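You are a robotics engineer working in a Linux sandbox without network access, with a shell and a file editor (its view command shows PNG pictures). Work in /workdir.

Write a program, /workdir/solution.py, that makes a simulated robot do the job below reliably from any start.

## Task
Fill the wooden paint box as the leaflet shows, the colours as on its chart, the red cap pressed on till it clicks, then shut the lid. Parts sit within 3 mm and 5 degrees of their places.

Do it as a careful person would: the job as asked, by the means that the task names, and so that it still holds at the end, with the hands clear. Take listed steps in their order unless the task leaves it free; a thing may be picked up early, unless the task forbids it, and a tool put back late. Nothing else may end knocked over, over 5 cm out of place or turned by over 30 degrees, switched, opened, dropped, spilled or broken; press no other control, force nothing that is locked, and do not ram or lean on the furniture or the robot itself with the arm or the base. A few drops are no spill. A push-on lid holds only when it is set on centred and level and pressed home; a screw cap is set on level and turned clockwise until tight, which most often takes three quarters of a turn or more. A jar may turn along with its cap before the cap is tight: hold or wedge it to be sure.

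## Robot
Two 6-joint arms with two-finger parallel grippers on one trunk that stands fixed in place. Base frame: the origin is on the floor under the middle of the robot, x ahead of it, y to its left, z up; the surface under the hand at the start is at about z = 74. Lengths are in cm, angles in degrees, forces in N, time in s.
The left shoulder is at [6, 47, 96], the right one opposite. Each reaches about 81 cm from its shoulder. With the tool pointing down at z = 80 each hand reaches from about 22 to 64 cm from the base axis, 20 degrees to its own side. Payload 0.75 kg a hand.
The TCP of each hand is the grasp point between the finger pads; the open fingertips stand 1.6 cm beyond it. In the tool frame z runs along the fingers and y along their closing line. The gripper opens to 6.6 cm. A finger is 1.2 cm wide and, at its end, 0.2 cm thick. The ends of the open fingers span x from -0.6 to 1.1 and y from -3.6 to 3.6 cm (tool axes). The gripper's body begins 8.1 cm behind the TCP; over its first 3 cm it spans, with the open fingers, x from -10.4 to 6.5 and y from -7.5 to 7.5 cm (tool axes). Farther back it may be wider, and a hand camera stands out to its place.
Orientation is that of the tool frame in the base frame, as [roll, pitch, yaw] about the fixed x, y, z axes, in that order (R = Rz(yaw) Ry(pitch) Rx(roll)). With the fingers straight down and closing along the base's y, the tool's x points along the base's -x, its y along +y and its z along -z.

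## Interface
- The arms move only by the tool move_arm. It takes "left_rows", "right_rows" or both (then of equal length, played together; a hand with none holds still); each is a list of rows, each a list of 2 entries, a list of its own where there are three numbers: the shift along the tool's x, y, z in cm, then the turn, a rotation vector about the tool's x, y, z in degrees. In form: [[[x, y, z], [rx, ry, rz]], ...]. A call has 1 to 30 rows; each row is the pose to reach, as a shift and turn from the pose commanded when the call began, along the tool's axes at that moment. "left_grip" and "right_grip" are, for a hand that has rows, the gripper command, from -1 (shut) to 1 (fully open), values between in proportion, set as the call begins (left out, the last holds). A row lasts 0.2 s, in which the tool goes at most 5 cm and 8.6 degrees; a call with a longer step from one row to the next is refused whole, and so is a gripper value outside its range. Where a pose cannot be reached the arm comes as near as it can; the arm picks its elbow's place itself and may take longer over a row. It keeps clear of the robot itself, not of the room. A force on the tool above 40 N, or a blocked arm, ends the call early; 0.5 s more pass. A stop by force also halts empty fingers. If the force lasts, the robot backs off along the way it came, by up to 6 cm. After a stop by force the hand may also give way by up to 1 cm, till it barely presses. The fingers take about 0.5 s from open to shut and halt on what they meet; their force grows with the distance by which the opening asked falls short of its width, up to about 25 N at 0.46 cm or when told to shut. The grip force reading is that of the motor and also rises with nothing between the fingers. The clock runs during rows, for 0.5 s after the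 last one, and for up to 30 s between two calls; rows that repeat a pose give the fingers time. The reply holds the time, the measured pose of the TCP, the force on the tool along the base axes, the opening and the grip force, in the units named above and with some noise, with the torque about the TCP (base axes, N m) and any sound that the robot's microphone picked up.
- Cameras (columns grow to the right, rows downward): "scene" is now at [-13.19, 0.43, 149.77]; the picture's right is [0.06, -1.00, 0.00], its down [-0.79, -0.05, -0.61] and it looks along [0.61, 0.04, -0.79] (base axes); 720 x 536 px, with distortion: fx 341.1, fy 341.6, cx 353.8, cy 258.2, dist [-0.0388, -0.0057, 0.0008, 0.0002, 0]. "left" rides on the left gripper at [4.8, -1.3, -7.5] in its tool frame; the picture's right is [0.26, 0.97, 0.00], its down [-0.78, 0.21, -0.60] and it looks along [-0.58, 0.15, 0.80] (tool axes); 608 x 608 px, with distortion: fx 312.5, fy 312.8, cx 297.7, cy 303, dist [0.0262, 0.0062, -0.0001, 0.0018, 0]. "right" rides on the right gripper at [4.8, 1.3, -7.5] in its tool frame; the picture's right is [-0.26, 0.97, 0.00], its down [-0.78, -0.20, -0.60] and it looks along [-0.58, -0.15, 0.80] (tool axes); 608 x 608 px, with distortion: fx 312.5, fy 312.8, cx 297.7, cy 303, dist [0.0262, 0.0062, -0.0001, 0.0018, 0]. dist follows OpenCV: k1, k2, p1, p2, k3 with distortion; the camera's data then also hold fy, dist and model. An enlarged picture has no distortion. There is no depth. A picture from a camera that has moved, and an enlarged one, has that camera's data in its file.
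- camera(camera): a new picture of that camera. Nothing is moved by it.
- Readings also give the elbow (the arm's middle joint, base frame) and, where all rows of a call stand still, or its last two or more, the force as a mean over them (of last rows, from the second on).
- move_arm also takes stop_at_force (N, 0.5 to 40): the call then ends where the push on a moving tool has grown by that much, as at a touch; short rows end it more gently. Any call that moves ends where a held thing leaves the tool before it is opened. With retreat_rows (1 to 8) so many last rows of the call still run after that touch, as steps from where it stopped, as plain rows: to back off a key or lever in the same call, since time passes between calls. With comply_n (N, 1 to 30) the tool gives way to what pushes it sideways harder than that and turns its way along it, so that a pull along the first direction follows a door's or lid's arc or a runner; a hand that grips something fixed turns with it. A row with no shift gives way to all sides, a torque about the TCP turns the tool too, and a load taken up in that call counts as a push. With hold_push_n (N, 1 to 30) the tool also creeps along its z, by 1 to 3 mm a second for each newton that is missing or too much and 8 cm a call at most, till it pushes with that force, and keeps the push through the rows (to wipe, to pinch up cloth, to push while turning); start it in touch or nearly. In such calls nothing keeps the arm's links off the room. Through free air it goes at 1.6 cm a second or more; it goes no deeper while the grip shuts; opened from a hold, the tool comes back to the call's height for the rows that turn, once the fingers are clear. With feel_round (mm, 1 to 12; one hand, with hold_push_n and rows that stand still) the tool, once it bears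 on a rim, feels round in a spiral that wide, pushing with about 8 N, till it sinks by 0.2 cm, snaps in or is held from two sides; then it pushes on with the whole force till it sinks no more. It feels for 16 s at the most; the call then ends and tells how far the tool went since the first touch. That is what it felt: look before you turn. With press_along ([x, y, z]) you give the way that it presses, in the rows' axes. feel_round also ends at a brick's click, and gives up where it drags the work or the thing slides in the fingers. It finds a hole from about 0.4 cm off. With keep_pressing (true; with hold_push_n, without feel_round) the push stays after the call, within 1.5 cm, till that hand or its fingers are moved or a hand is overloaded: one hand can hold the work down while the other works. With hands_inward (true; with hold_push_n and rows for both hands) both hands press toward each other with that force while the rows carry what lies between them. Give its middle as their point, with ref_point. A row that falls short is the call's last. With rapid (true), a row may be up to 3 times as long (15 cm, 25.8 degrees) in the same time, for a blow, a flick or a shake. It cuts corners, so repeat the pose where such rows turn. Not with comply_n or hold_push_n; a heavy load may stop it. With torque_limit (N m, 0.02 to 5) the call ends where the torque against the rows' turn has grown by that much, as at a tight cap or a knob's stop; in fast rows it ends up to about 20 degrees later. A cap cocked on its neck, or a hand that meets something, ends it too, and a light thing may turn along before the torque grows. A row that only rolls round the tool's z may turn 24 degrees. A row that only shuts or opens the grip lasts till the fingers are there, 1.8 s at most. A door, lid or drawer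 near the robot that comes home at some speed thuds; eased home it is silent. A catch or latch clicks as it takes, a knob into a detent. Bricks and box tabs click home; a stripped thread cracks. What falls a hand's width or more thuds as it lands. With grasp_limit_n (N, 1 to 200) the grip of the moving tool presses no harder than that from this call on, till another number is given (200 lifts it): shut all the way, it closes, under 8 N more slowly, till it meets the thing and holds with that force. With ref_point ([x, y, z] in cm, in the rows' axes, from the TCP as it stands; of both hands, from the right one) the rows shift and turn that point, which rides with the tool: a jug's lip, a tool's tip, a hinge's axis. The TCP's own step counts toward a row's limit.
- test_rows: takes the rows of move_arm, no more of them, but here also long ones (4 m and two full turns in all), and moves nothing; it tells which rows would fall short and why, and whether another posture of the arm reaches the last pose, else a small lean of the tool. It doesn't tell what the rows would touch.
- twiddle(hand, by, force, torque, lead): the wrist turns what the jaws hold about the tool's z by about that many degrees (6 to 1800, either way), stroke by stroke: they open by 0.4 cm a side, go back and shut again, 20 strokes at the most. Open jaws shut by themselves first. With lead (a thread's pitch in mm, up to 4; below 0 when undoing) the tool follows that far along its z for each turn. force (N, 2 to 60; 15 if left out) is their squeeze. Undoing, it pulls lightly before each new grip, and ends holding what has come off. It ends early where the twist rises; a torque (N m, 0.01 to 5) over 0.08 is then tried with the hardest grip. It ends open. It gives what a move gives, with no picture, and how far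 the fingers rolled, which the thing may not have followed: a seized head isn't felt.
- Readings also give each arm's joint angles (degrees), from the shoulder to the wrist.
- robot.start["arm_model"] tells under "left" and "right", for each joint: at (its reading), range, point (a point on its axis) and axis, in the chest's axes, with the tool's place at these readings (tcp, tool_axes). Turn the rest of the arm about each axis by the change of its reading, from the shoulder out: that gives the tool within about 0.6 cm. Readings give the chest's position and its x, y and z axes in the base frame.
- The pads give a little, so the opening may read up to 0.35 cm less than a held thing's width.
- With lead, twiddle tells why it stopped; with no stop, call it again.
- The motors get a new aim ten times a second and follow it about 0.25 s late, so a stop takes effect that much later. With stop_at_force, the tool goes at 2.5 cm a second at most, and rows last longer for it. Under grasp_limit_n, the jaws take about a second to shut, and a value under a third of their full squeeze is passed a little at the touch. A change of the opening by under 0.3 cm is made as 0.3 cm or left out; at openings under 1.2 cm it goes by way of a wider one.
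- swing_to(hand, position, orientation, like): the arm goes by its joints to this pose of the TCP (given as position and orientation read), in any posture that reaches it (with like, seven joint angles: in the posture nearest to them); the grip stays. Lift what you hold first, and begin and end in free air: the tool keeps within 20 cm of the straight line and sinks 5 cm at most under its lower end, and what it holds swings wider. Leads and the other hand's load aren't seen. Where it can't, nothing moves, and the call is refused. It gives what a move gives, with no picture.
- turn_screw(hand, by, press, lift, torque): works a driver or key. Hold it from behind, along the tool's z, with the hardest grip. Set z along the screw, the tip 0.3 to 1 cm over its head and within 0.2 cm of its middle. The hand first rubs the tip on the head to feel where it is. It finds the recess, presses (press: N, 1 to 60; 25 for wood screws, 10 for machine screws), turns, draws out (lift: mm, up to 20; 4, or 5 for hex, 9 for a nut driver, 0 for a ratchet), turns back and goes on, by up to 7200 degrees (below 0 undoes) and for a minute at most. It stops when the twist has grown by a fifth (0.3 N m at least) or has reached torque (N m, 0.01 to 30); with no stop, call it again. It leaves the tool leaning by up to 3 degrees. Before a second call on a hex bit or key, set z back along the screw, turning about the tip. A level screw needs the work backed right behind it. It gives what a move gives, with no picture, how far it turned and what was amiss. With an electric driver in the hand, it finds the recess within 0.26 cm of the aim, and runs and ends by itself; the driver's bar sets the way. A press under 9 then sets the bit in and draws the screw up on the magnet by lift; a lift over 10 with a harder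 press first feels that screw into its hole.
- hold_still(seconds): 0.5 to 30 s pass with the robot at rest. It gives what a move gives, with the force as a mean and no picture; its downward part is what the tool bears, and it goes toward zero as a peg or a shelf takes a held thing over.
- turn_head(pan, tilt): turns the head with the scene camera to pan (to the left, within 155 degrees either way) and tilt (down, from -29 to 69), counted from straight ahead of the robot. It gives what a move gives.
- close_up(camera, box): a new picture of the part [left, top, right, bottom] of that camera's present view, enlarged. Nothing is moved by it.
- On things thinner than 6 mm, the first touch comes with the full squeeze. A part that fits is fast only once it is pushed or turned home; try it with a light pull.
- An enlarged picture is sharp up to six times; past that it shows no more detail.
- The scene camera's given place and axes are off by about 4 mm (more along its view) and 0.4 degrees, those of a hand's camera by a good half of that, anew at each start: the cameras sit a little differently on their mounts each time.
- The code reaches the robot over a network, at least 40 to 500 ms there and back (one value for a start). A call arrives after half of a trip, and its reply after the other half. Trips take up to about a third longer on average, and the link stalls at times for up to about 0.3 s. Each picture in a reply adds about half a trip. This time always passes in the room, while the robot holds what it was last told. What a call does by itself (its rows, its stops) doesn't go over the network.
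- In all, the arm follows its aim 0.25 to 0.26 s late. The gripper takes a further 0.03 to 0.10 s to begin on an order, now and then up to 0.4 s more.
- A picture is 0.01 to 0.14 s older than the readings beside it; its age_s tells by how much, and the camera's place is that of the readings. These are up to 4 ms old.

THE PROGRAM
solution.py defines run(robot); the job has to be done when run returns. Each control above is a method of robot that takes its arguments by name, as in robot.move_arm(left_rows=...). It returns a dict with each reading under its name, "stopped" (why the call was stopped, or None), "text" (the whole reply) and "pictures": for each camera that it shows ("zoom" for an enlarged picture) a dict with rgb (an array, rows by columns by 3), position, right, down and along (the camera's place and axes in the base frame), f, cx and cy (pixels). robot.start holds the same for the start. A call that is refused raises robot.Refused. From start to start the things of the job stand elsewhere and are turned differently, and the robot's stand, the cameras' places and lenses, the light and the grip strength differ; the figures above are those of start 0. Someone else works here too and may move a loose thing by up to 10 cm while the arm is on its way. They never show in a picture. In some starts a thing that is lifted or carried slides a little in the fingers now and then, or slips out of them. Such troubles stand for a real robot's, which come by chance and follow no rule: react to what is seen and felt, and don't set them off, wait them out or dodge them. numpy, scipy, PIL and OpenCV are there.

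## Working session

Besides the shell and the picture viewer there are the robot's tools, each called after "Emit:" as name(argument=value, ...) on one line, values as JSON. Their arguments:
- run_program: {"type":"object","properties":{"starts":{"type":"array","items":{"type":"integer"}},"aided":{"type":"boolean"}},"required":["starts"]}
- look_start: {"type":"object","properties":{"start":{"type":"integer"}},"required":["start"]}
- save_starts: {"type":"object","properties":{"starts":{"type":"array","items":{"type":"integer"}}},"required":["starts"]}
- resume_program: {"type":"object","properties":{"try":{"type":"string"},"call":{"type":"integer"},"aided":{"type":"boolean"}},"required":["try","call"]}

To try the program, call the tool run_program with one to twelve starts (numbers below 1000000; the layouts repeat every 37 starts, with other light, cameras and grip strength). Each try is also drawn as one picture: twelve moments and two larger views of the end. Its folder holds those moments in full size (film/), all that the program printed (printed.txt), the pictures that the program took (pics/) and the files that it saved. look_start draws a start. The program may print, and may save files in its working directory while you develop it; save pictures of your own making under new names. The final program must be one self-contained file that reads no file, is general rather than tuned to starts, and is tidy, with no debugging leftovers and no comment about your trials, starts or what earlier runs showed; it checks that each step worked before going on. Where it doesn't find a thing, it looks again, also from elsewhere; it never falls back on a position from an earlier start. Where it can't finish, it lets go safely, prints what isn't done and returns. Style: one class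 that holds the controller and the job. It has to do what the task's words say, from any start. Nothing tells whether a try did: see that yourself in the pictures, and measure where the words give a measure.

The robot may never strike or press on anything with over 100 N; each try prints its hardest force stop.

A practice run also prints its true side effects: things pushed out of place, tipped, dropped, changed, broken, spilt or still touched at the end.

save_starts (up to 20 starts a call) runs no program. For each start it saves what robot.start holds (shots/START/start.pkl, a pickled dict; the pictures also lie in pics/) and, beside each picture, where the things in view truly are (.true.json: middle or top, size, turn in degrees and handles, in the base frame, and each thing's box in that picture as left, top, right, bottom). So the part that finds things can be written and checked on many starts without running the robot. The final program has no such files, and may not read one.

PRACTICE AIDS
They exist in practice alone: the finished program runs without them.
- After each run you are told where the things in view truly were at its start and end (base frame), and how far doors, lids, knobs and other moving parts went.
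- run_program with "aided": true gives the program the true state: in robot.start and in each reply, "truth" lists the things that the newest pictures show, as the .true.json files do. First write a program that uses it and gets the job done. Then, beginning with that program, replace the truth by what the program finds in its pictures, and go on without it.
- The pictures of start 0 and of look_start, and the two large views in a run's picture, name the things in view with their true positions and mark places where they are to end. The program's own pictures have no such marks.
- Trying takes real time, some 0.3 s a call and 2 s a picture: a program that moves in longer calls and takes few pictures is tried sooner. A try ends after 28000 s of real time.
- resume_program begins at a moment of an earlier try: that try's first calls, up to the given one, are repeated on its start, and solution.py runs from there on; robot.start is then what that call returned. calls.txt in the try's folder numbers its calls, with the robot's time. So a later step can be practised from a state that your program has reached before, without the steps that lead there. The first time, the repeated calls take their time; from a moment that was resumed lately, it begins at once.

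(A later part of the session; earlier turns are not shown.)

```bash
cd /workdir; wc -l src/* exp/common.py exp/full.py; cat src/00_head.py src/10_geom.py src/20_fit.py
```

```text
   50 src/00_head.py
  186 src/10_geom.py
  279 src/20_fit.py
  111 src/30_models.py
  258 src/40_parts.py
 1014 src/60_job.py
   58 exp/common.py
    2 exp/full.py
 1958 total
"""Fills the wooden paint box as its leaflet shows, and shuts the lid.

Lengths are in cm and angles in degrees. A pose is a 4 x 4 matrix. The box's frame lies in the
middle of its deck, x to the right as seen from the front, y toward the hinge. A part's frame lies
in the middle of its underside, with the axes that the box has once the part is in its pocket.
"""
from itertools import product
from types import SimpleNamespace as Record

import cv2
import numpy as np
from scipy.optimize import least_squares, linear_sum_assignment
from scipy.spatial.transform import Rotation

X, Y, Z = np.eye(3)
ATTEMPTS = 8

# The arms.
SHOULDER = {'left': np.array([6., 47., 96.]), 'right': np.array([6., -47., 96.])}
SENSE = {'left': -1, 'right': 1}
UPPER_ARM, ELBOW_OFFSET, FOREARM, HAND = 30.0, 5.96, 30.0, 19.97
JOINT_RANGE = np.array([[-120, 120], [-100, 69], [22, 172], [-120, 120], [12, 122], [-170, 170]])
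STIFFNESS = np.array([4300, 26500, 22700, 1000, 3700, 1000])
MOST_TRIM = np.array([6, 2, 2, 7, 3, 7])
FULL_OPENING = 6.6
TIP = np.array([0.25, 0, 1.6])
HANDS = ('left', 'right')
ERROR_SPREAD = np.repeat([1.5, 1, 1, 4, 4, 5, 0.7, 0.4, 0.15, 0.3], [1, 1, 1, 1, 1, 1, 3, 3, 3, 3])
PLINTH_FRONT, PLINTH_TOP = 17.4, 83.4
EASY_REACH = 58.0
STRETCHED = 50.0

# The box.
TABLE, BOARD = 74.0, 74.8
BENCH_MIDDLE = np.array([45., 0., TABLE])
BOX_LENGTH, BOX_WIDTH, BOX_HEIGHT = 27.0, 15.0, 1.7
DECK = TABLE + BOX_HEIGHT
POCKET_DEPTH, NECK_HEIGHT = 0.8, 0.5
LID_OPEN, LID_DEPTH = 112.0, 2.5
TAB, TAB_WIDTH = (0, -15.9, 1.1), 3.2
COLOURS = ['yellow', 'orange', 'red', 'pink', 'purple', 'blue',
           'teal', 'green', 'beige', 'brown', 'grey', 'black']
ORDER = COLOURS + ['pot', 'pad', 'dish', 'cap', 'vial', 'brush']
POCKETS = {name: (-11.3 + 2.9 * (i % 6), 4.35 - 5.3 * (i // 6), 2.5, 3.9)
           for i, name in enumerate(COLOURS)}
POCKETS.update(dish=(9.1, 4.35, 6.7, 3.9), pad=(11.2, -0.95, 2.7, 3.9), pot=(7.0, -0.95, 3.3, 3.3),
               vial=(9.0, -5.55, 6.4, 1.95), brush=(-4.5, -5.55, 15.8, 1.35))
FINGER_RECESS = (-4.5, -5.55, 3.6, 3.1)


def turn(axis, degrees=1.0):
    """Rotation matrix about an axis whose length scales the angle."""
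    return cv2.Rodrigues(np.radians(np.asarray(axis, float) * degrees))[0]


def rotvec(R):
    return Rotation.from_matrix(R[:3, :3]).as_rotvec(degrees=True)


def pose(p=(0, 0, 0), R=np.eye(3)):
    T = np.eye(4)
    T[:3, :3], T[:3, 3] = R[:3, :3], p
    return T


def flat(x, y, z, yaw=0.0):
    return pose((x, y, z), turn(Z, yaw))


def inv(T):
    return pose(-T[:3, :3].T @ T[:3, 3], T[:3, :3].T)


def carry(T, points):
    return np.asarray(points, float) @ T[:3, :3].T + T[:3, 3]


def yaw_of(T):
    return np.degrees(np.arctan2(T[1, 0] - T[0, 1], T[0, 0] + T[1, 1]))


def tilt_of(T):
    return np.degrees(np.arccos(np.clip(T[2, 2], -1, 1)))


def wrap(degrees, period=360.0):
    return (degrees + period / 2) % period - period / 2


def norm(v):
    return np.linalg.norm(v, axis=-1)


def unit(v):
    return v / np.maximum(norm(v), 1e-9)[..., None]


def blend(A, B, share):
    """The pose that lies this share of the way from A to B."""
    return pose(A[:3, 3] + share * (B[:3, 3] - A[:3, 3]),
                A[:3, :3] @ turn(rotvec(inv(A) @ B), share))


def leaning(azimuth, lean):
    """Tool axes: fingers down, the wrist leaning toward the azimuth with the camera under it."""
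    return turn(Z, azimuth) @ turn(X, 180) @ turn(Y, -lean)


def raised(T, height):
    return flat(0, 0, height) @ T


def about(point, R):
    """The turn R about a point."""
    return pose(point - R @ np.asarray(point, float), R)


def between(A, B, step=3.0, degrees=6.0):
    """Evenly spaced poses that lead from A to B."""
    count = int(max(norm(B[:3, 3] - A[:3, 3]) / step, norm(rotvec(inv(A) @ B)) / degrees)) + 1
    return [blend(A, B, i / count) for i in range(1, count)] + [B]


def sweep(A, B, via, spin):
    """Poses from A to B that turn about the vertical, by spin more than they must, and pass a spot."""
    R = B[:3, :3] @ A[:3, :3].T
    yaw = yaw_of(R)
    rest = rotvec(turn(Z, -yaw) @ R)
    a, b = A[:3, 3], B[:3, 3]
    bend = 0 * Z if via is None else np.r_[via - (a + b)[:2] / 2, 0]
    count = int(max((norm(b - a) + 2.5 * norm(bend)) / 3, (abs(yaw + spin) + norm(rest)) / 6.5)) + 1
    return [pose(a + s * (b - a) + 4 * s * (1 - s) * bend, turn(Z, s * (yaw + spin)) @ turn(rest, s) @ A[:3, :3])
            for s in np.arange(1, count + 1) / count]


def shift_between(A, B, radius=10.0):
    """How far apart two poses put the points of a thing of this radius."""
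    return norm(A[:3, 3] - B[:3, 3]) + radius * np.radians(norm(rotvec(inv(A) @ B)))


def hull_points(size):
    """Points on the surface of a block that stands on the origin."""
    axes = [np.linspace(-length / 2, length / 2, int(length / 1.5) + 2) for length in size]
    return np.stack(np.meshgrid(*axes), -1).reshape(-1, 3) + size[2] / 2 * Z


def twisted(twist):
    """The pose that a small twist (shift, turn in radians) leads to."""
    v, w = twist[:3], twist[3:]
    return pose(v + np.cross(w, v) / 2 + np.cross(w, np.cross(w, v)) / 6, turn(np.degrees(w)))


def forward(hand, q):
    """Pose of the TCP at these six joint angles."""
    s = SENSE[hand]
    upper = turn(Z, s * q[0]) @ turn(Y, q[1])
    fore = upper @ turn(Y, q[2])
    tool = fore @ turn(Z, s * q[3]) @ turn(Y, q[4]) @ turn(Z, s * q[5])
    return pose(SHOULDER[hand] + upper @ [ELBOW_OFFSET, 0, UPPER_ARM] + FOREARM * fore[:, 2]
                + HAND * tool[:, 2], tool)


def backward(hand, T):
    """Joint angles for a pose of the TCP; beyond its reach the arm is stretched out."""
    s = SENSE[hand]
    wrist = T[:3, 3] - HAND * T[:3, 2] - SHOULDER[hand]
    upper, reach = np.hypot(UPPER_ARM, ELBOW_OFFSET), np.sqrt(wrist @ wrist)
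    offset = np.degrees(np.arctan2(ELBOW_OFFSET, UPPER_ARM))
    bend, rise, slope = np.degrees(np.arccos(np.clip(
        [(reach ** 2 - upper ** 2 - FOREARM ** 2) / (2 * upper * FOREARM),
         (reach ** 2 + upper ** 2 - FOREARM ** 2) / (2 * upper * reach), wrist[2] / reach], -1, 1)))
    azimuth = np.degrees(np.arctan2(wrist[1], wrist[0]))
    q2, q3 = slope - rise - offset, bend + offset
    M = (turn(Z, azimuth) @ turn(Y, q2 + q3)).T @ T[:3, :3]
    q4, q5, q6 = np.degrees(np.arctan2([M[1, 2], np.hypot(M[0, 2], M[1, 2]), M[2, 1]],
                                       [M[0, 2], M[2, 2], -M[2, 0]]))
    return np.array([s * azimuth, q2, q3, s * q4, q5, s * q6])


def drawn_in(hand, T):
    """The pose, drawn level toward the shoulder as far as is needed to reach it with ease."""
    wrist = T[:3, 3] - HAND * T[:3, 2] - SHOULDER[hand]
    excess = norm(wrist[:2]) - np.sqrt(EASY_REACH ** 2 - wrist[2] ** 2)
    return pose(-max(excess, 0) * unit(wrist * (1, 1, 0))) @ T


def forearm_points(hand, q):
    """Points along the underside of the forearm."""
    upper = turn(Z, SENSE[hand] * q[0]) @ turn(Y, q[1])
    along = (upper @ turn(Y, q[2]))[:, 2]
    return SHOULDER[hand] + upper @ [ELBOW_OFFSET, 0, UPPER_ARM] + np.outer(np.arange(10, 31, 2.5), along) - 3.5 * Z


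def slack(q):
    """By how many degrees the joint angles lie inside their working ranges."""
    return min((q - JOINT_RANGE[:, 0]).min(), (JOINT_RANGE[:, 1] - q).min())


def droop(q):
    """By how much the soft joints settle below their aim, and how wide their friction's band is."""
    load = 0.61 * np.sin(np.radians(q[1] + 11)) + 0.4 * np.sin(np.radians(q[1] + q[2]))
    return (np.array([0, 1.45 * load, 0.55, 0, 0, 0]),
            np.array([0.2, 0.15 + 0.6 * abs(load), 0.3, 0.15, 0.12, 0.15]))


def give(hand, q, force):
    """By how much the soft joints give when the fingertips push with a force."""
    here = carry(forward(hand, q), TIP)
    levers = np.array([carry(forward(hand, q + step), TIP) - here for step in 0.1 * np.eye(6)]) / np.radians(0.1)
    return np.degrees(levers @ force / STIFFNESS)


def true_pose(hand, errors, q):
    """Where the tool truly is at these readings, given the errors of the joints, base and hand."""
    return base_error(errors) @ forward(hand, q + errors[:6]) @ pose(errors[12:15], turn(errors[15:]))


def true_angles(hand, errors, T):
    """The joint readings at which the tool truly has this pose."""
    return backward(hand, inv(base_error(errors)) @ T @ inv(pose(errors[12:15], turn(errors[15:])))) - errors[:6]


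def base_error(errors):
    return pose(errors[6:9]) @ about(BENCH_MIDDLE, turn(errors[9:12]))


def gap(points, blocks):
    """The least distance of the points from blocks (pose, size) that stand on their poses."""
    least = np.inf
    for T, size in blocks:
        half = np.asarray(size) / 2
        out = np.abs((points - T[:3, 3]) @ T[:3, :3] - half * Z) - half
        least = min(least, (norm(np.maximum(out, 0)) + np.minimum(out.max(1), 0)).min())
    return least


def view_of(picture):
    """A picture with its lens and with the camera's pose as it is read."""
    axes = np.column_stack([picture['right'], picture['down'], picture['along']])
    image = np.asarray(picture['rgb'], np.float32)
    return Record(image=image, hidden=np.zeros(image.shape[:2], np.float32),
                  pose=pose(picture['position'], Rotation.from_matrix(axes).as_matrix()),
                  focal=np.array([picture['f'], picture.get('fy', picture['f'])]),
                  centre=np.array([picture['cx'], picture['cy']]),
                  dist=np.asarray(picture.get('dist', np.zeros(5)), float))


def project(view, points):
    """Pixels of points that are given in the camera's frame."""
    depth = np.maximum(points[..., 2], 0.2)
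    x, y = np.clip(points[..., 0] / depth, -2, 2), np.clip(points[..., 1] / depth, -2, 2)
    k1, k2, p1, p2 = view.dist[:4]
    r2 = np.minimum(x * x + y * y, 3.0)
    gain = 1 + k1 * r2 + k2 * r2 * r2
    return np.stack([x * gain + 2 * p1 * x * y + p2 * (r2 + 2 * x * x),
                     y * gain + 2 * p2 * x * y + p1 * (r2 + 2 * y * y)], -1) * view.focal + view.centre


def pixels(view, points):
    """Pixels of points that are given in the base frame."""
    return project(view, carry(inv(view.pose), points))


def sample(image, uv):
    uv = np.asarray(uv, np.float32)
    return cv2.remap(image, uv[..., 0], uv[..., 1], cv2.INTER_LINEAR, borderMode=cv2.BORDER_REPLICATE)


def inside(view, uv, border=3):
    height, width = view.image.shape[:2]
    return ((uv >= border) & (uv < np.array([width, height]) - border - 1)).all(-1)


def showing(view, uv):
    """Which pixels lie in the picture and behind nothing that is known to hide it."""
    return inside(view, uv) & (sample(view.hidden, uv) < 0.5)


def line(a, b, lighter=(0, 0, 0), step=0.25, gap=0.15):
    """Samples along an edge: rows of place, direction and the side that looks lighter, if known."""
    a, b = np.asarray(a, float), np.asarray(b, float)
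    length = norm(b - a)
    shares = np.linspace(gap, length - gap, max(2, int(length / step))) / length
    rest = np.tile(np.r_[(b - a) / length, lighter], (len(shares), 1))
    return np.column_stack([a + shares[:, None] * (b - a), rest])


def outline(corners, z, outward=0, **spacing):
    """Edges of a level anticlockwise polygon; outward is 1 if it is lighter outside, -1 if inside."""
    corners = [np.array([x, y, z]) for x, y in corners]
    return np.vstack([line(a, b, outward * np.cross(unit(b - a), Z), **spacing)
                      for a, b in zip(corners, corners[1:] + corners[:1])])


def rectangle(x, y, length, width):
    return [(x + i * length / 2, y + j * width / 2) for i, j in ((-1, -1), (1, -1), (1, 1), (-1, 1))]


def ring(x, y, z, radius, outward=0, count=40):
    a = np.arange(count) * 2 * np.pi / count
    out = np.column_stack([np.cos(a), np.sin(a), 0 * a])
    return np.column_stack([radius * out + [x, y, z], np.cross(Z, out), outward * out])


def moved(T, edges):
    return np.column_stack([carry(T, edges[:, :3]), edges[:, 3:6] @ T[:3, :3].T, edges[:, 6:9] @ T[:3, :3].T])


def behind(points, eye, T, size, margin=0.0):
    """Which points are hidden from the eye by a block that stands on the pose T."""
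    half = np.asarray(size) / 2
    a, b = carry(inv(T), eye) - half * Z, carry(inv(T), points) - half * Z
    way = np.where(np.abs(b - a) < 1e-9, 1e-9, b - a)
    t1, t2 = (-half - margin - a) / way, (half + margin - a) / way
    near, far = np.minimum(t1, t2).max(-1), np.maximum(t1, t2).min(-1)
    return (near < far) & (near < 1) & (far > 0)


def freedom(frame, shifts, turns):
    """How far a thing may be off: shifts along and turns about a frame's axes, as twists (v, w)."""
    origin, axes = frame[:3, 3], frame[:3, :3].T
    twists = [np.r_[axis * s, 0, 0, 0] for axis, s in zip(axes, np.broadcast_to(shifts, 3)) if s]
    for axis, degrees in zip(axes, np.broadcast_to(turns, 3)):
        if degrees:
            w = axis * np.radians(degrees)
            twists.append(np.r_[np.cross(origin, w), w])
    return np.array(twists)


def edge_scan(view, T, edges, twists, reach, stride):
    """Contrast across each model edge, and how many pixels each twist moves that edge."""
    C = inv(view.pose) @ T
    points = carry(C, edges[:, :3])
    uv = project(view, points)

    def image_way(ways):
        return (project(view, points + 0.01 * ways @ C[:3, :3].T) - uv) / 0.01

    along = unit(image_way(edges[:, 3:6]))
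    across = along[:, ::-1] * [1, -1]
    lighter = np.sign((image_way(edges[:, 6:9]) * across).sum(1))
    gain = np.column_stack([(image_way(t[:3] + np.cross(t[3:], edges[:, :3])) * across).sum(1)
                            for t in twists])
    offsets = np.arange(-reach - 1, reach + 2) * stride
    spots = uv[:, None] + offsets[:, None] * across[:, None]
    image = cv2.GaussianBlur(view.image, (0, 0), 0.7 * stride)
    strip = sum(sample(image, spots + k * stride * along[:, None]) for k in (-2, -1, 0, 1, 2)) / 5
    slope = (strip[:, 2:] - strip[:, :-2]) / (strip[:, 1:-1].mean(2, keepdims=True) / 2 + 60)
    signed = slope.mean(2) * lighter[:, None]
    contrast = np.where(lighter[:, None] == 0, norm(slope) / np.sqrt(3), np.maximum(signed, -0.25 * signed))
    valid = showing(view, spots[:, 1:-1])
    return contrast * valid, gain, valid[:, reach] & (points[:, 2] > 0.5)


def fit(view, guess, model, twists, slop=1.0):
    """Pose at which a model's edges lie on the picture's edges.

    model(eye) gives the edges that show from that place in its frame; twists, in that frame too,
    tell how far off the guess may be. The result tells the share of the edges that were met
    within slop pixels.
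    """
    rng = np.random.default_rng(0)
    state = np.zeros(len(twists))
    result = Record(pose=guess, met=0.0, count=0)

    def scan(reach, stride):
        T = guess @ twisted(state @ twists)
        edges = model(carry(inv(T), view.pose[:3, 3]))
        if len(edges) < 8:
            return None
        contrast, gain, shown = edge_scan(view, T, edges, twists, reach, stride)
        return (contrast[shown], gain[shown], edges[shown]) if shown.sum() >= 8 else None

    first = scan(2, 1)
    if first is None:
        return result
    span = np.percentile(norm(first[1]), 80)
    scale = 1.0
    while span * scale > 1.2:
        stride = max(1.0, span * scale / 10)
        found = scan(32, stride)
        if found is None:
            return result
        contrast, gain, _ = found
        keep = rng.permutation(len(gain))[:350]
        contrast, gain = contrast[keep], gain[keep] / stride
        score = (contrast / (contrast + 0.06)).astype(np.float32)
        rows = np.arange(len(gain))
        mean, root = np.zeros(len(state)), scale * np.eye(len(state))
        for blur in (2.5, 2.0, 1.5, 1.2, 1.0, 1.0):
            soft = cv2.GaussianBlur(score, (0, 0), blur, sigmaY=0.01)
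            soft = np.pad(soft - soft.mean(1, keepdims=True), ((0, 0), (1, 1)))
            tries = mean + rng.standard_normal((1500, len(state))) @ root.T
            total = soft[rows, np.clip(np.rint(tries @ gain.T).astype(int) + 33, 0, 66)].sum(1)
            best = tries[np.argsort(0.4 * ((tries + state) ** 2).sum(1) - total)[:40]]
            mean = best[:12].mean(0)
            root = np.linalg.cholesky(1.3 * np.cov(best.T).reshape(len(state), -1) + 1e-5 * np.eye(len(state)))
        state = state + mean
        scale *= 0.3
    for reach, limit in ((6, 4.0), (4, 2.5), (3, 1.6), (3, 1.3)):
        found = scan(reach, 1)
        if found is None:
            return result
        contrast, gain, edges = found
        rows, steps = np.arange(len(gain)), np.arange(1 - reach, reach)
        middle = contrast[:, 1:-1]
        peaks = middle * ((middle >= contrast[:, :-2]) & (middle > contrast[:, 2:]) & (contrast[:, :-2] > 0))
        k = (np.sqrt(peaks) * np.exp(-0.5 * (steps / limit) ** 2)).argmax(1)
        before, peak, after = contrast[rows, k], contrast[rows, k + 1], contrast[rows, k + 2]
        miss = steps[k] + np.clip(0.5 * (before - after) / np.minimum(before - 2 * peak + after, -1e-6), -1, 1)
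        trust = np.clip((peaks[rows, k] - 0.015) / 0.06, 0, 1)
        change = np.zeros(len(state))
        for _ in range(5):
            rest = miss - gain @ change
            w = trust / (1 + (2.5 * rest / limit) ** 2) ** 2
            normal = gain.T @ (gain * w[:, None]) + np.eye(len(state))
            change = np.linalg.solve(normal, gain.T @ (w * miss) - state)
        state = state + change
    met = (trust > 0.15) & (np.abs(rest) < slop)
    return Record(pose=guess @ twisted(state @ twists), met=met.mean(), count=int(met.sum()), edges=edges, hit=met)


def best_fit(view, model, tries, enough, slop=1.0):
    """The best of several fits from a guess with its twists; the first that meets enough edges will do."""
    best = None
    for guess, twists in tries:
        found = fit(view, guess, model, twists, slop)
        best = found if best is None or found.met > best.met + 0.03 else best
        if best.met > enough:
            break
    return best


def plan_view(view, area, z, scale):
    """A picture redrawn from above on a level plane: its points, its colours and what shows."""
    xs, ys = np.arange(area[0], area[1], 1 / scale), np.arange(area[2], area[3], 1 / scale)
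    points = np.stack(np.broadcast_arrays(xs[:, None], ys, float(z)), -1)
    uv = pixels(view, points)
    density = view.focal[0] / norm(points.mean((0, 1)) - view.pose[:3, 3]) / scale
    return points, sample(cv2.GaussianBlur(view.image, (0, 0), 0.3 + 0.35 * density), uv), showing(view, uv)


def edge_maps(image, shown):
    """For 16 directions, how well each spot fits an edge that is lighter that way, then any edge."""
    level = np.log(image + 30)
    dx, dy = (cv2.Sobel(level, cv2.CV_32F, i, 1 - i).transpose(2, 0, 1).copy() / 4 for i in (0, 1))
    slopes = [dx * float(np.cos(a)) + dy * float(np.sin(a)) for a in np.arange(8) * np.pi / 8]
    sizes = [np.sqrt((slope * slope).sum(0)) for slope in slopes]
    signed, plain = [], []
    for k in range(16):
        across, along = sizes[k % 8], sizes[(k + 4) % 8]
        scale = shown / (across + along + 0.25)
        signed.append((np.maximum(slopes[k % 8].sum(0) * (0.58 if k < 8 else -0.58), 0) - along / 2) * scale)
        plain.append((across - along) * scale)
    return [cv2.GaussianBlur(m, (0, 0), 0.7) for m in signed + plain]


def tone(colours):
    """Colours as their shares of red, green and blue, and their brightness with less weight."""
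    level = np.float32(colours).sum(-1, keepdims=True) + 30
    return np.concatenate([3 * (np.float32(colours) + 10) / level, 0.28 * np.log(level)], -1)


def unlike(colours, choices):
    """How far colours are from the nearest of some choices."""
    tones = tone(colours)
    return np.min([norm(tones - choice) for choice in tone(choices)], 0)


def facing(marks, eye):
    """The marks (point, normal, colours that it may have) that show well from the eye."""
    return [mark for mark in marks if unit(eye - mark[0]) @ mark[1] > 0.3]


def search(view, model, area, z, yaws, scale, count=3, marks=(), above=0.0):
    """Poses at the height z at which a model's edges and marks best match the picture, the best first."""
    eye, level = view.pose[:3, 3], z + above
    middle = np.array([(area[0] + area[1]) / 2, (area[2] + area[3]) / 2, z])

    def shadow(points):
        return (eye + (points - eye) * ((level - eye[2]) / (points[:, 2:] - eye[2])) - middle)[:, :2] * scale

    templates, palettes = [], list({colours for _, _, colours in marks})
    for yaw in yaws:
        T = flat(*middle, yaw)
        edges = moved(T, model(carry(inv(T), eye)))
        spots = shadow(edges[:, :3])
        across = (shadow(edges[:, :3] + 0.01 * edges[:, 3:6]) - spots)[:, ::-1] * [1, -1]
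        lighter = np.sign(((shadow(edges[:, :3] + 0.01 * edges[:, 6:]) - spots) * across).sum(1))
        way = np.rint(np.arctan2(across[:, 1], across[:, 0]) * 8 / np.pi) + 8 * (lighter < 0)
        rows = [np.column_stack([spots, way % 16 + 16 * (lighter == 0)])]
        rows += [np.c_[shadow(carry(T, [point])), 32 + palettes.index(colours)]
                 for point, _, colours in facing(marks, carry(inv(T), eye))]
        templates.append(np.rint(np.vstack(rows)).astype(int))
    border = max(np.abs(t[:, :2]).max(initial=0) for t in templates) + 1
    points, image, shown = plan_view(view, np.add(area, np.array([-1, 1, -1, 1]) * border / scale), level, scale)
    maps = edge_maps(image, shown)
    for colours in palettes:
        likely = np.exp(-(unlike(image, colours) / 0.3) ** 2)
        maps.append(cv2.GaussianBlur(np.where(shown, 0.25 + 0.75 * likely, 0.5), (0, 0), 0.15 * scale))
    core = np.s_[border:-border, border:-border]
    rows, columns = shown[core].shape
    scores = np.zeros((len(yaws), rows, columns), np.float32)
    for score, template in zip(scores, templates):
        for i, j, k in template + [border, border, 0]:
            (np.add if k < 32 else np.multiply)(score, maps[k][i:i + rows, j:j + columns], out=score)
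        score /= max(len(template), 20)
    best, found = scores.max(0), []
    for _ in range(count):
        i, j = np.unravel_index(best.argmax(), best.shape)
        found.append(Record(pose=flat(*points[core][i, j, :2], z, yaws[scores[:, i, j].argmax()]), score=best[i, j]))
        cv2.circle(best, (int(j), int(i)), int(2 * scale), -1, -1)
    return found
```

```bash
cd /workdir; cat src/30_models.py src/40_parts.py
```

```text
def lid_frame(angle):
    """The lid's frame in the box's: on the hinge, y toward the back of the shut lid, z its top."""
    return pose((0, BOX_WIDTH / 2, 0), turn(X, -angle))


def pocket_outlines():
    """Corners of the straight-sided pockets."""
    shapes = {name: rectangle(*POCKETS[name]) for name in POCKETS if name not in ('pot', 'brush')}
    a, b, c, d = rectangle(*POCKETS['brush'])
    e, f, g, h = rectangle(*FINGER_RECESS)
    shapes['brush'] = [a, (e[0], a[1]), e, f, (f[0], a[1]), b, c, (g[0], c[1]), g, h, (h[0], c[1]), d]
    return shapes


def deck_edges(eye, filled=(), step=0.25):
    """The edges of the box's lower half that show from the eye, but for the filled pockets' rims."""
    edges = [outline(corners, 0, 1, step=step) for name, corners in pocket_outlines().items()
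             if name not in filled]
    if 'pot' not in filled:
        edges.append(ring(*POCKETS['pot'][:2], 0, POCKETS['pot'][2] / 2, 1, int(10 / step)))
    rim = outline(rectangle(0, 0, BOX_LENGTH, BOX_WIDTH), 0, -1, step=step)
    edges = np.vstack(edges + [rim[rim[:, 1] < BOX_WIDTH / 2 - 0.1]])
    lid = lid_frame(LID_OPEN) @ pose((0, -BOX_WIDTH / 2, 0))
    return edges[~behind(edges[:, :3], eye, lid, (BOX_LENGTH, BOX_WIDTH, LID_DEPTH), 0.1)]


def box_blocks(box, angle=LID_OPEN):
    """The box's lower half and its lid as blocks."""
    return [(box @ pose((0, 0, -BOX_HEIGHT)), (BOX_LENGTH, BOX_WIDTH, BOX_HEIGHT)),
            (box @ lid_frame(angle) @ pose((0, -BOX_WIDTH / 2, 0)), (BOX_LENGTH, BOX_WIDTH + 0.6, LID_DEPTH))]


def lid_walls(box, angle):
    """The hollow lid as blocks: its panel, its front wall and its side walls."""
    lid = box @ lid_frame(angle) @ pose((0, -BOX_WIDTH / 2, 0))
    sides = [(lid @ pose((side * BOX_LENGTH / 2, 0, 0)), (1.6, BOX_WIDTH, LID_DEPTH)) for side in (-1, 1)]
    return sides + [(lid @ pose((0, 0, LID_DEPTH - 0.8)), (BOX_LENGTH, BOX_WIDTH, 1.2)),
                    (lid @ pose((0, -BOX_WIDTH / 2 - 0.2, 0)), (BOX_LENGTH, 2.0, LID_DEPTH))]


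def tab_hold(angle, azimuth, lean):
    """The tool's pose in the box's frame that pinches the lid's tab, the wrist leaning to the front."""
    R = leaning(azimuth, lean if azimuth == 270 else -lean)
    return tips_at(carry(lid_frame(angle), TAB), R) @ pose(0.55 * Z)


def plinth():
    """The block that the arms stand on."""
    return pose((PLINTH_FRONT - 40, 0, PLINTH_TOP - 20)), (80, 200, 20)


def finger_section(back, opening, side):
    """Corners of a finger's cross-section this far behind its tip, in the tool frame."""
    inner, outer = opening / 2 + 0.09 * back, opening / 2 + 0.14 + 0.44 * back
    low, high = TIP[0] - 0.5 - 0.35 * back, TIP[0] + 0.5 + 0.2 * back
    return np.array([[x, side * y, TIP[2] - back] for x, y in ((low, inner), (high, inner), (high, outer), (low, outer))])


def finger_edges(eye):
    """The outline of the open fingers' ends as the hand's camera sees it."""
    edges = []
    for side in (-1, 1):
        tip, root = finger_section(0, FULL_OPENING, side), finger_section(3.2, FULL_OPENING, side)
        edges += [line(tip[2], root[2], step=0.1), line(tip[0], root[0], step=0.1), line(tip[0], tip[1], step=0.05)]
    return np.vstack(edges)


def gripper_points(opening):
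    """Points on the fingers and points on the gripper's body, in the tool frame."""
    sections = [finger_section(back, opening, side) for side in (-1, 1) for back in (0, 0.4, 0.8, 1.3, 2, 3, 4.5, 6.5)]
    fingers = np.vstack(sections + [(s + np.roll(s, 1, 0)) / 2 for s in sections])

    def grid(xs, ys, zs):
        return np.stack(np.meshgrid(xs, ys, zs), -1).reshape(-1, 3)

    return fingers, np.vstack([grid(np.linspace(-3.3, 3.3, 5), np.linspace(-7.5, 7.5, 7), [-8.1, -9.6, -11]),
                               grid([-10.4, -8, -5.5], [-2.5, 0, 2.5], [-10, -13, -15.5]),
                               grid([4, 6.5], [-2.6, 0, 2.6], [-7, -9.5]),
                               grid([-3.5, 3.5], [-3.5, 0, 3.5], [-13.5, -16, -18.5, -21, -23.5])])


def finger_shapes(tool, opening):
    """The corners of the convex pieces that the fingers are made of."""
    shapes = []
    for side in (-1, 1):
        shapes.append(np.vstack([finger_section(back, opening, side) for back in (0, 7.5)]))
        shapes.append([[x, side * (opening / 2 + y), z] for x in (-1, 2.3) for y in (1.2, 4) for z in (-3.4, -6)])
    return [carry(tool, shape) for shape in shapes]


def mask_of(view, shapes):
    """Where convex shapes hide the picture."""
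    mask = np.zeros(view.image.shape[:2], np.float32)
    for points in shapes:
        hull = cv2.convexHull(pixels(view, points).astype(np.float32))
        cv2.fillConvexPoly(mask, np.rint(hull).astype(np.int32), 1.0)
    return cv2.dilate(mask, np.ones((2 * int(1 + view.focal[0] / 300) + 1,) * 2, np.uint8))


def pinches():
    """Where the fingers can take hold of the empty box: the tips' place, the azimuths, the span."""
    sites = [((POCKETS[name][0], POCKETS[name][1]), (90, -90), 3.3) for name in COLOURS[1:5] + COLOURS[7:11]]
    sites += [((-11.575, y), (90, -90), 3.85) for y in (4.35, -0.95)]
    return sites + [((POCKETS[name][0], -5.2), (0, 180), 4.6) for name in COLOURS[6:] + ['pad']]


def tips_at(point, R):
    """The tool's pose with these axes that has its fingertips at the point."""
    return pose(point, R) @ pose(-TIP)


def solid(profile, core=(0, 0), frame=np.eye(4), step=0.08, crease=0.6):
    """The edge model of a body whose level sections lie a radius outside a core rectangle.

    The profile runs from the underside's middle to the top's: rows of radius, height and the
    shade of the surface up to the next row (1 light, -1 dark, 0 either).
    """
    radius, height, shade = np.array(profile, float).T
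    angles = np.radians(np.add.outer(np.arange(4) * 90, np.linspace(0, 90, 13)).ravel())
    out = np.column_stack([np.cos(angles), np.sin(angles), 0 * angles])
    centres = np.repeat([(i * core[0], j * core[1], 0) for i, j in ((1, 1), (-1, 1), (-1, -1), (1, -1))], 13, 0)
    corners = centres + radius[:, None, None] * out + height[:, None, None] * Z
    middle = unit(out + np.roll(out, -1, 0))
    normals = unit(np.diff(height)[:, None, None] * middle - np.diff(radius)[:, None, None] * Z)
    shades = np.broadcast_to(shade[:-1, None, None], normals.shape)
    rings = [corners[1:-1], np.roll(corners, -1, 1)[1:-1], normals[:-1], normals[1:], shades[:-1], shades[1:]]
    ribs = [corners[:-1], corners[1:], np.roll(normals, 1, 1), normals, shades, shades]
    table = np.vstack([np.stack(edges, 2).reshape(-1, 6, 3) for edges in (rings, ribs)])
    ends = np.cumsum(norm(table[:, 1] - table[:, 0]))
    marks = np.arange(step / 2, ends[-1], step)
    index = np.searchsorted(ends, marks)
    start, end, normal1, normal2, shade1, shade2 = table[index].transpose(1, 0, 2)
    along = unit(end - start)
    points = end - (ends[index] - marks)[:, None] * along
    outward = unit(normal1 + normal2)
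    marked = (shade1 != shade2)[:, 0] | ((normal1 * normal2).sum(1) < crease)
    onward = np.cross(outward, along) * np.sign(shade2 - shade1)

    def edges(eye):
        sight = unit(carry(inv(frame), eye) - points)
        front1, front2 = (normal1 * sight).sum(1) > 0, (normal2 * sight).sum(1) > 0
        lighter = np.where((front1 & front2)[:, None], onward, -outward * np.where(front1[:, None], shade1, shade2))
        probes = points + np.array([0.3, 0.7, 1.2])[:, None, None] * sight
        hidden = (norm(np.maximum(np.abs(probes[..., :2]) - core, 0))
                  < np.interp(probes[..., 2], height, radius, 0, 0) - 0.05).any(0)
        shown = ((front1 != front2) | front1 & marked) & ~hidden
        return moved(frame, np.column_stack([points, along, lighter])[shown])

    return edges


def block(size, place, step):
    """The edge model of a block that stands on a place."""
    return solid([(0, 0, 0), (0.05, 0, 0), (0.05, size[2], 0), (0, size[2], 0)],
                 (size[0] / 2 - 0.05, size[1] / 2 - 0.05), pose(place), step)


LID_PIECES = (block((BOX_LENGTH, BOX_WIDTH, LID_DEPTH), (0, -BOX_WIDTH / 2, 0), 0.2),
              block((TAB_WIDTH, 1.2, 0.3), (0, -BOX_WIDTH - 0.6, 0.95), 0.1))


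def lid_edges(eye):
    return np.vstack([piece(eye) for piece in LID_PIECES])


def lying(radius):
    """The frame of a round part that lies along x."""
    return pose(radius * Z, turn(Y, 90))


def with_wells(body):
    """The mixing dish's edges: its body's and the rims of its two oval wells."""
    well = ring(0, 0, 1.7, 1.0, count=60) * np.tile([1.36, 1.25, 1], 3)
    wells = np.vstack([moved(pose(x * X), well) for x in (-1.55, 1.55)])
    return lambda eye: np.vstack([body(eye), wells]) if eye[2] > 3 else body(eye)


def on_top(colours, *points):
    """Marks on a part's upper side."""
    return [(np.array(point), Z, colours) for point in points]


def round_about(colours, size, under=None):
    """Marks in the middle of a part's sides, and on its underside."""
    sides = [(way * size / 2 + size[2] / 2 * Z, way, colours) for way in (X, Y, -X, -Y)]
    return sides + [(y * size[1] * Y, -Z, under or colours) for y in (-0.25, 0.25)]


def pan(paints):
    """A paint pan that holds one of these paints."""
    size = (2.4, 3.8, 1.7)
    return Record(size=size, period=180, azimuths=SQUARE, pinch=1.25, force=200, bite=0.3, play=0.05,
                  marks=on_top(paints, (0, -1, 1.7), (0, 1, 1.7)) + round_about(WHITE, size),
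                  edges=solid([(0, 0, 0), (0.16, 0, 0), (0.16, 1.7, 1), (0.06, 1.7, -1), (0, 1.7, 0)], (1.04, 1.74)))


PAINTS = dict(yellow=(238, 203, 41), orange=(220, 118, 46), red=(195, 56, 53), pink=(228, 141, 170),
              purple=(117, 73, 158), blue=(57, 76, 190), teal=(51, 152, 152), green=(74, 145, 60),
              beige=(212, 174, 133), brown=(108, 66, 47), grey=(140, 141, 147), black=(51, 50, 50))
WHITE, CREAM = ((250, 250, 250),), ((250, 245, 228),)
BLACK, STEEL = ((56, 55, 58),), ((70, 71, 76), (130, 132, 138))
FOAM, RED = ((243, 203, 114), (235, 175, 90)), ((180, 52, 45), (230, 85, 85), (246, 130, 130))
SQUARE, ROUND = (0, 90, 180, 270), range(0, 360, 30)
LEANS = np.arange(-135, 136, 7.5)
ANY_PAN = pan(tuple(PAINTS.values()))
PARTS = {name: pan((paint,)) for name, paint in PAINTS.items()}
PARTS['pot'] = Record(size=(3.2, 3.2, 2.0), period=30, azimuths=ROUND, pinch=0.85, force=200, bite=0.3, play=0.05,
                      marks=on_top(STEEL, (0, -0.6, 2), (0, 0.6, 2)) + round_about(STEEL + ((170, 140, 105), (120, 150, 135)), (3.2, 3.2, 1.6)),
                      edges=solid([(0, 0, 0), (1.6, 0, 0), (1.6, 1.3, 0), (1.4, 1.3, 0), (1.4, 1.84, 0),
                                   (1.29, 2, 0), (0, 2, 0)], crease=0.95))
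PARTS['pad'] = Record(size=(2.6, 3.8, 1.9), period=180, azimuths=SQUARE, pinch=1.05, force=4, bite=0.45, play=0.05,
                      marks=on_top(FOAM, (0, -1.1, 1.9), (0, 1.1, 1.9)) + round_about(FOAM, (2.6, 3.8, 1.9)),
                      edges=solid([(0, 0, 0), (0.15, 0.04, 0), (0.26, 0.15, 0), (0.3, 0.3, 0), (0.3, 1.6, 0),
                                   (0.26, 1.75, 0), (0.15, 1.86, 0), (0, 1.9, 0), (-0.1, 1.9, 0)], (1.0, 1.6)))
PARTS['dish'] = Record(size=(6.6, 3.8, 1.7), period=180, azimuths=(0, 180), pinch=1.15, force=200, bite=0.3, play=0.05,
                       marks=on_top(WHITE, (0, 1.3, 1.7), (0, -1.3, 1.7), (2.7, 1.3, 1.7), (-2.7, -1.3, 1.7))
                       + round_about(WHITE, (6.6, 3.8, 1.7)),
                       edges=with_wells(solid([(0, 0, 1), (0.03, 0, 1), (0.03, 1.7, 1), (0, 1.7, 1)], (3.27, 1.87))))
PARTS['cap'] = Record(size=(3.3, 3.3, 1.0), period=30, azimuths=ROUND, pinch=0.35, force=200, bite=0.3, play=0.05,
                      marks=on_top(RED, (1, 0, 1), (-0.5, 0.9, 1), (-0.5, -0.9, 1)) + round_about(RED, (3.3, 3.3, 1.0)),
                      edges=solid([(0, 0, 0), (1.655, 0, 0), (1.655, 0.92, 0), (1.56, 1.02, 0.1), (0, 1.02, 0)]))
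PARTS['vial'] = Record(size=(6.0, 1.8, 1.8), period=360, azimuths=(0, 180), pinch=0.6, force=200, bite=0.55, play=0.2,
                       marks=on_top(CREAM, (-1.6, 0, 1.7), (0, 0, 1.7)) + on_top(STEEL, (2.4, 0, 1.7)),
                       edges=solid([(0, -3, 0), (0.79, -3, 0), (0.91, -2.85, 0), (0.92, -2.21, 1), (0.92, 0.61, 0),
                                    (0.9, 1.1, 0), (0.77, 1.69, -1), (0.89, 1.69, -1), (0.89, 2.93, -1), (0.82, 3, -1),
                                    (0, 3, 0)], frame=lying(0.9)))
PARTS['brush'] = Record(size=(15.4, 1.15, 1.15), period=360, azimuths=(0, 180), pinch=0.3, force=200, bite=0.65, play=0.2,
                        marks=on_top(BLACK, (-3, 0, 0.6), (2, 0, 0.6)) + on_top(WHITE + CREAM, (4, 0, 0.9))
                        + on_top(((82, 63, 54),), (6, 0, 0.6)),
                        edges=solid([(0, -7.7, -1), (0.37, -7.7, -1), (0.52, -5, -1), (0.56, -2, -1), (0.58, 2.97, 1),
                                     (0.53, 5, -1), (0.5, 5.9, -1), (0.29, 6.8, -1), (0.03, 7.7, 0)],
                                    frame=lying(0.575), step=0.15))


def marks_at(part, T):
    """The marks of a part that lies at T, darker where they face away from the sky."""
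    marks = []
    for point, normal, colours in part.marks:
        light = 1.0 if T[2, :3] @ normal > 0.6 else 0.55
        marks.append((carry(T, point), T[:3, :3] @ normal, tuple(tuple(light * np.array(c)) for c in colours)))
    return marks


def discord(view, part, T):
    """How far the picture's colours are from those of the marks of a part that lies at T."""
    offs = []
    for point, _, colours in facing(marks_at(part, T), view.pose[:3, 3]):
        patch = pixels(view, [[point + (x, y, 0) for x, y in product((-0.1, 0, 0.1), repeat=2)]])
        if showing(view, patch).all():
            offs.append(min(0.6, unlike(np.median(sample(view.image, patch)[0], 0), colours)))
    return np.mean(offs or [0.3])


def leeway(part, shifts, tilt, yaw):
    """How far a part may be off, without the turn that a round one doesn't show."""
    turns = (tilt * (part.period != 360), tilt, yaw * (part.period != 30))
    return freedom(pose(part.size[2] / 2 * Z), shifts, turns)


def resting(part, R):
    """The pose of a part with these axes that touches level ground, with its middle over the origin."""
    return pose(np.abs(R[2]) @ part.size / 2 * Z, R) @ pose(-part.size[2] / 2 * Z)


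def attitudes(part):
    """The ways in which a part may lie on level ground: upright, upside down, on a side."""
    if part.period == 360:
        return [np.eye(4)]
    sides = [axis for axis, length in ((X, part.size[1]), (Y, part.size[0])) if length < 2.5 * part.size[2]]
    return [resting(part, R) for R in [np.eye(3), turn(X, 180)] + [turn(axis, 90) for axis in sides[:1 + (part.period != 30)]]]


def askew(part):
    """The ways in which a part may lean on an edge."""
    return [resting(part, turn(axis, 22)) for axis in {30: [X], 180: [X, Y], 360: []}[part.period]]


def guesses_of(view, area, part, rest, count):
    """The likeliest poses in an area of a part that lies in an attitude."""
    span = part.period if abs(rest[2, 2]) > 0.99 else 360
    found = search(view, lambda eye: moved(rest, part.edges(carry(inv(rest), eye))[::3]), area, TABLE + 0.5,
                   np.arange(0, span, 30 if span == 30 else min(7.5, 45 / part.size[0])), 6, count,
                   marks_at(part, rest), np.abs(rest[2, :3]) @ part.size)
    return [Record(pose=guess.pose @ rest, score=guess.score, view=view, rest=rest) for guess in found]


def sightings(tiles, part, rests, count, taken):
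    """The likeliest poses of parts of one shape in tiles (view, area), but for those on the taken blocks."""
    guesses = [guess for tile, rest in product(tiles, rests) for guess in guesses_of(*tile, part, rest, count)]
    found, middle = [], part.size[2] / 2 * Z
    for guess in sorted(guesses, key=lambda guess: -guess.score):
        spot = carry(guess.pose, middle)
        if (len(found) == count * len(rests) or gap(spot[None], taken) < 0.4
                or any(seen.rest is guess.rest and norm(seen.spot - spot) < 2 for seen in found)):
            continue
        level = inv(guess.rest) @ pose(carry(guess.rest, middle))
        seen = fit(guess.view, guess.pose, part.edges, freedom(level, (0.2, 0.2, 0.1), (0, 0, 3)))
        if seen.met < 0.8:
            tilted = fit(guess.view, seen.pose, part.edges, leeway(part, 0.2, 10, 5))
            seen = tilted if tilted.met > seen.met + 0.1 else seen
        shown = showing(guess.view, pixels(guess.view, [carry(seen.pose, hull_points(part.size))])).mean()
        guess.pose, guess.spot = seen.pose, carry(seen.pose, middle)
        guess.merit = seen.met * shown + guess.score - 0.08 * (guess.rest[2, 2] < 0.99)
        guess.met = seen.met
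        found.append(guess)
    return found


def rolls_of(part, T):
    """The poses that look like T: a part that lies on its round side may be rolled."""
    if part.period != 360:
        return [T]
    across = unit(np.cross(Z, T[:3, 0]))
    middle = part.size[2] / 2 * Z
    level = pose(carry(T, middle), np.column_stack([T[:3, 0], across, np.cross(T[:3, 0], across)]))
    return [level @ pose(R=turn(X, roll)) @ pose(-middle) for roll in range(-30, 31, 6)]


def grasp_of(part, azimuth, lean):
    """The tool's pose in a part's frame."""
    height = part.pinch if abs(lean) < 90 else part.size[2] - part.pinch
    return tips_at(height * Z, leaning(azimuth, lean))


def width_in(part, grasp):
    """How wide a part is between the fingers."""
    return part.size[0] if part.period == 30 else part.size[np.abs(grasp[:3, 1]).argmax()]


def seat_of(name):
    """A part's pose in the box's frame once it is in its place."""
    if name == 'cap':
        return seat_of('pot') @ pose((PARTS['pot'].size[2] - NECK_HEIGHT) * Z)
    return pose((*POCKETS[name][:2], -POCKET_DEPTH))


def way_of(name, corner):
    """The level direction in which a part is pushed to find the side of its place."""
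    way = np.array([corner[0], corner[1] * (PARTS[name].period != 360), 0.0])
    return unit(way) if PARTS[name].period == 30 else way


def entry(name, corner, shift, depth, share=1.0):
    """A part's pose in the box's frame on its way in: one corner low, and shifted toward its stop.

    A part's low corner finds the pocket's wall ahead of it; the cap's low side hooks over the neck.
    """
    part, way = PARTS[name], way_of(name, corner)
    size = np.array(part.size)
    low, full, rise = (-way, NECK_HEIGHT, 0.6) if name == 'cap' else (way, POCKET_DEPTH, part.bite + 0.1)
    tilt = turn(np.cross(Z, low * rise / size), np.degrees(share))
    return seat_of(name) @ pose(shift * way + (full - depth) * Z) @ about(low * size / 2, tilt)


def entry_stages(part):
    """The way to the stop and the way home, as rows of shift, depth, share of the tilt, sideways and downward push."""
    stop = part.play + 0.07
    sideways = [(shift, part.bite, 1, push, 0) for shift, push in zip(np.linspace(-0.3, stop, 4)[1:], (0.3, 0.6, 0.9))]
    home = [(stop, part.bite + (POCKET_DEPTH - part.bite) * share, 1 - share, 0.9, 2.5 * share)
            for share in np.arange(1, 9) / 8]
    return sideways, home + [(0.05, POCKET_DEPTH, 0, 0.5, 4), (0, POCKET_DEPTH, 0, 0, 4)]


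def misfit(name, off):
    """How far a part that is off its seat by this pose lies beyond its play, or sticks up."""
    part = PARTS[name]
    rim = np.array(list(product((-0.5, 0.5), (-0.5, 0.5), [0]))) * part.size
    aside = carry(off, part.size[2] / 2 * Z)[:2]
    return max(np.abs(aside).max() - part.play, np.abs(carry(off, rim)[:, 2]).max() / 1.5)
```

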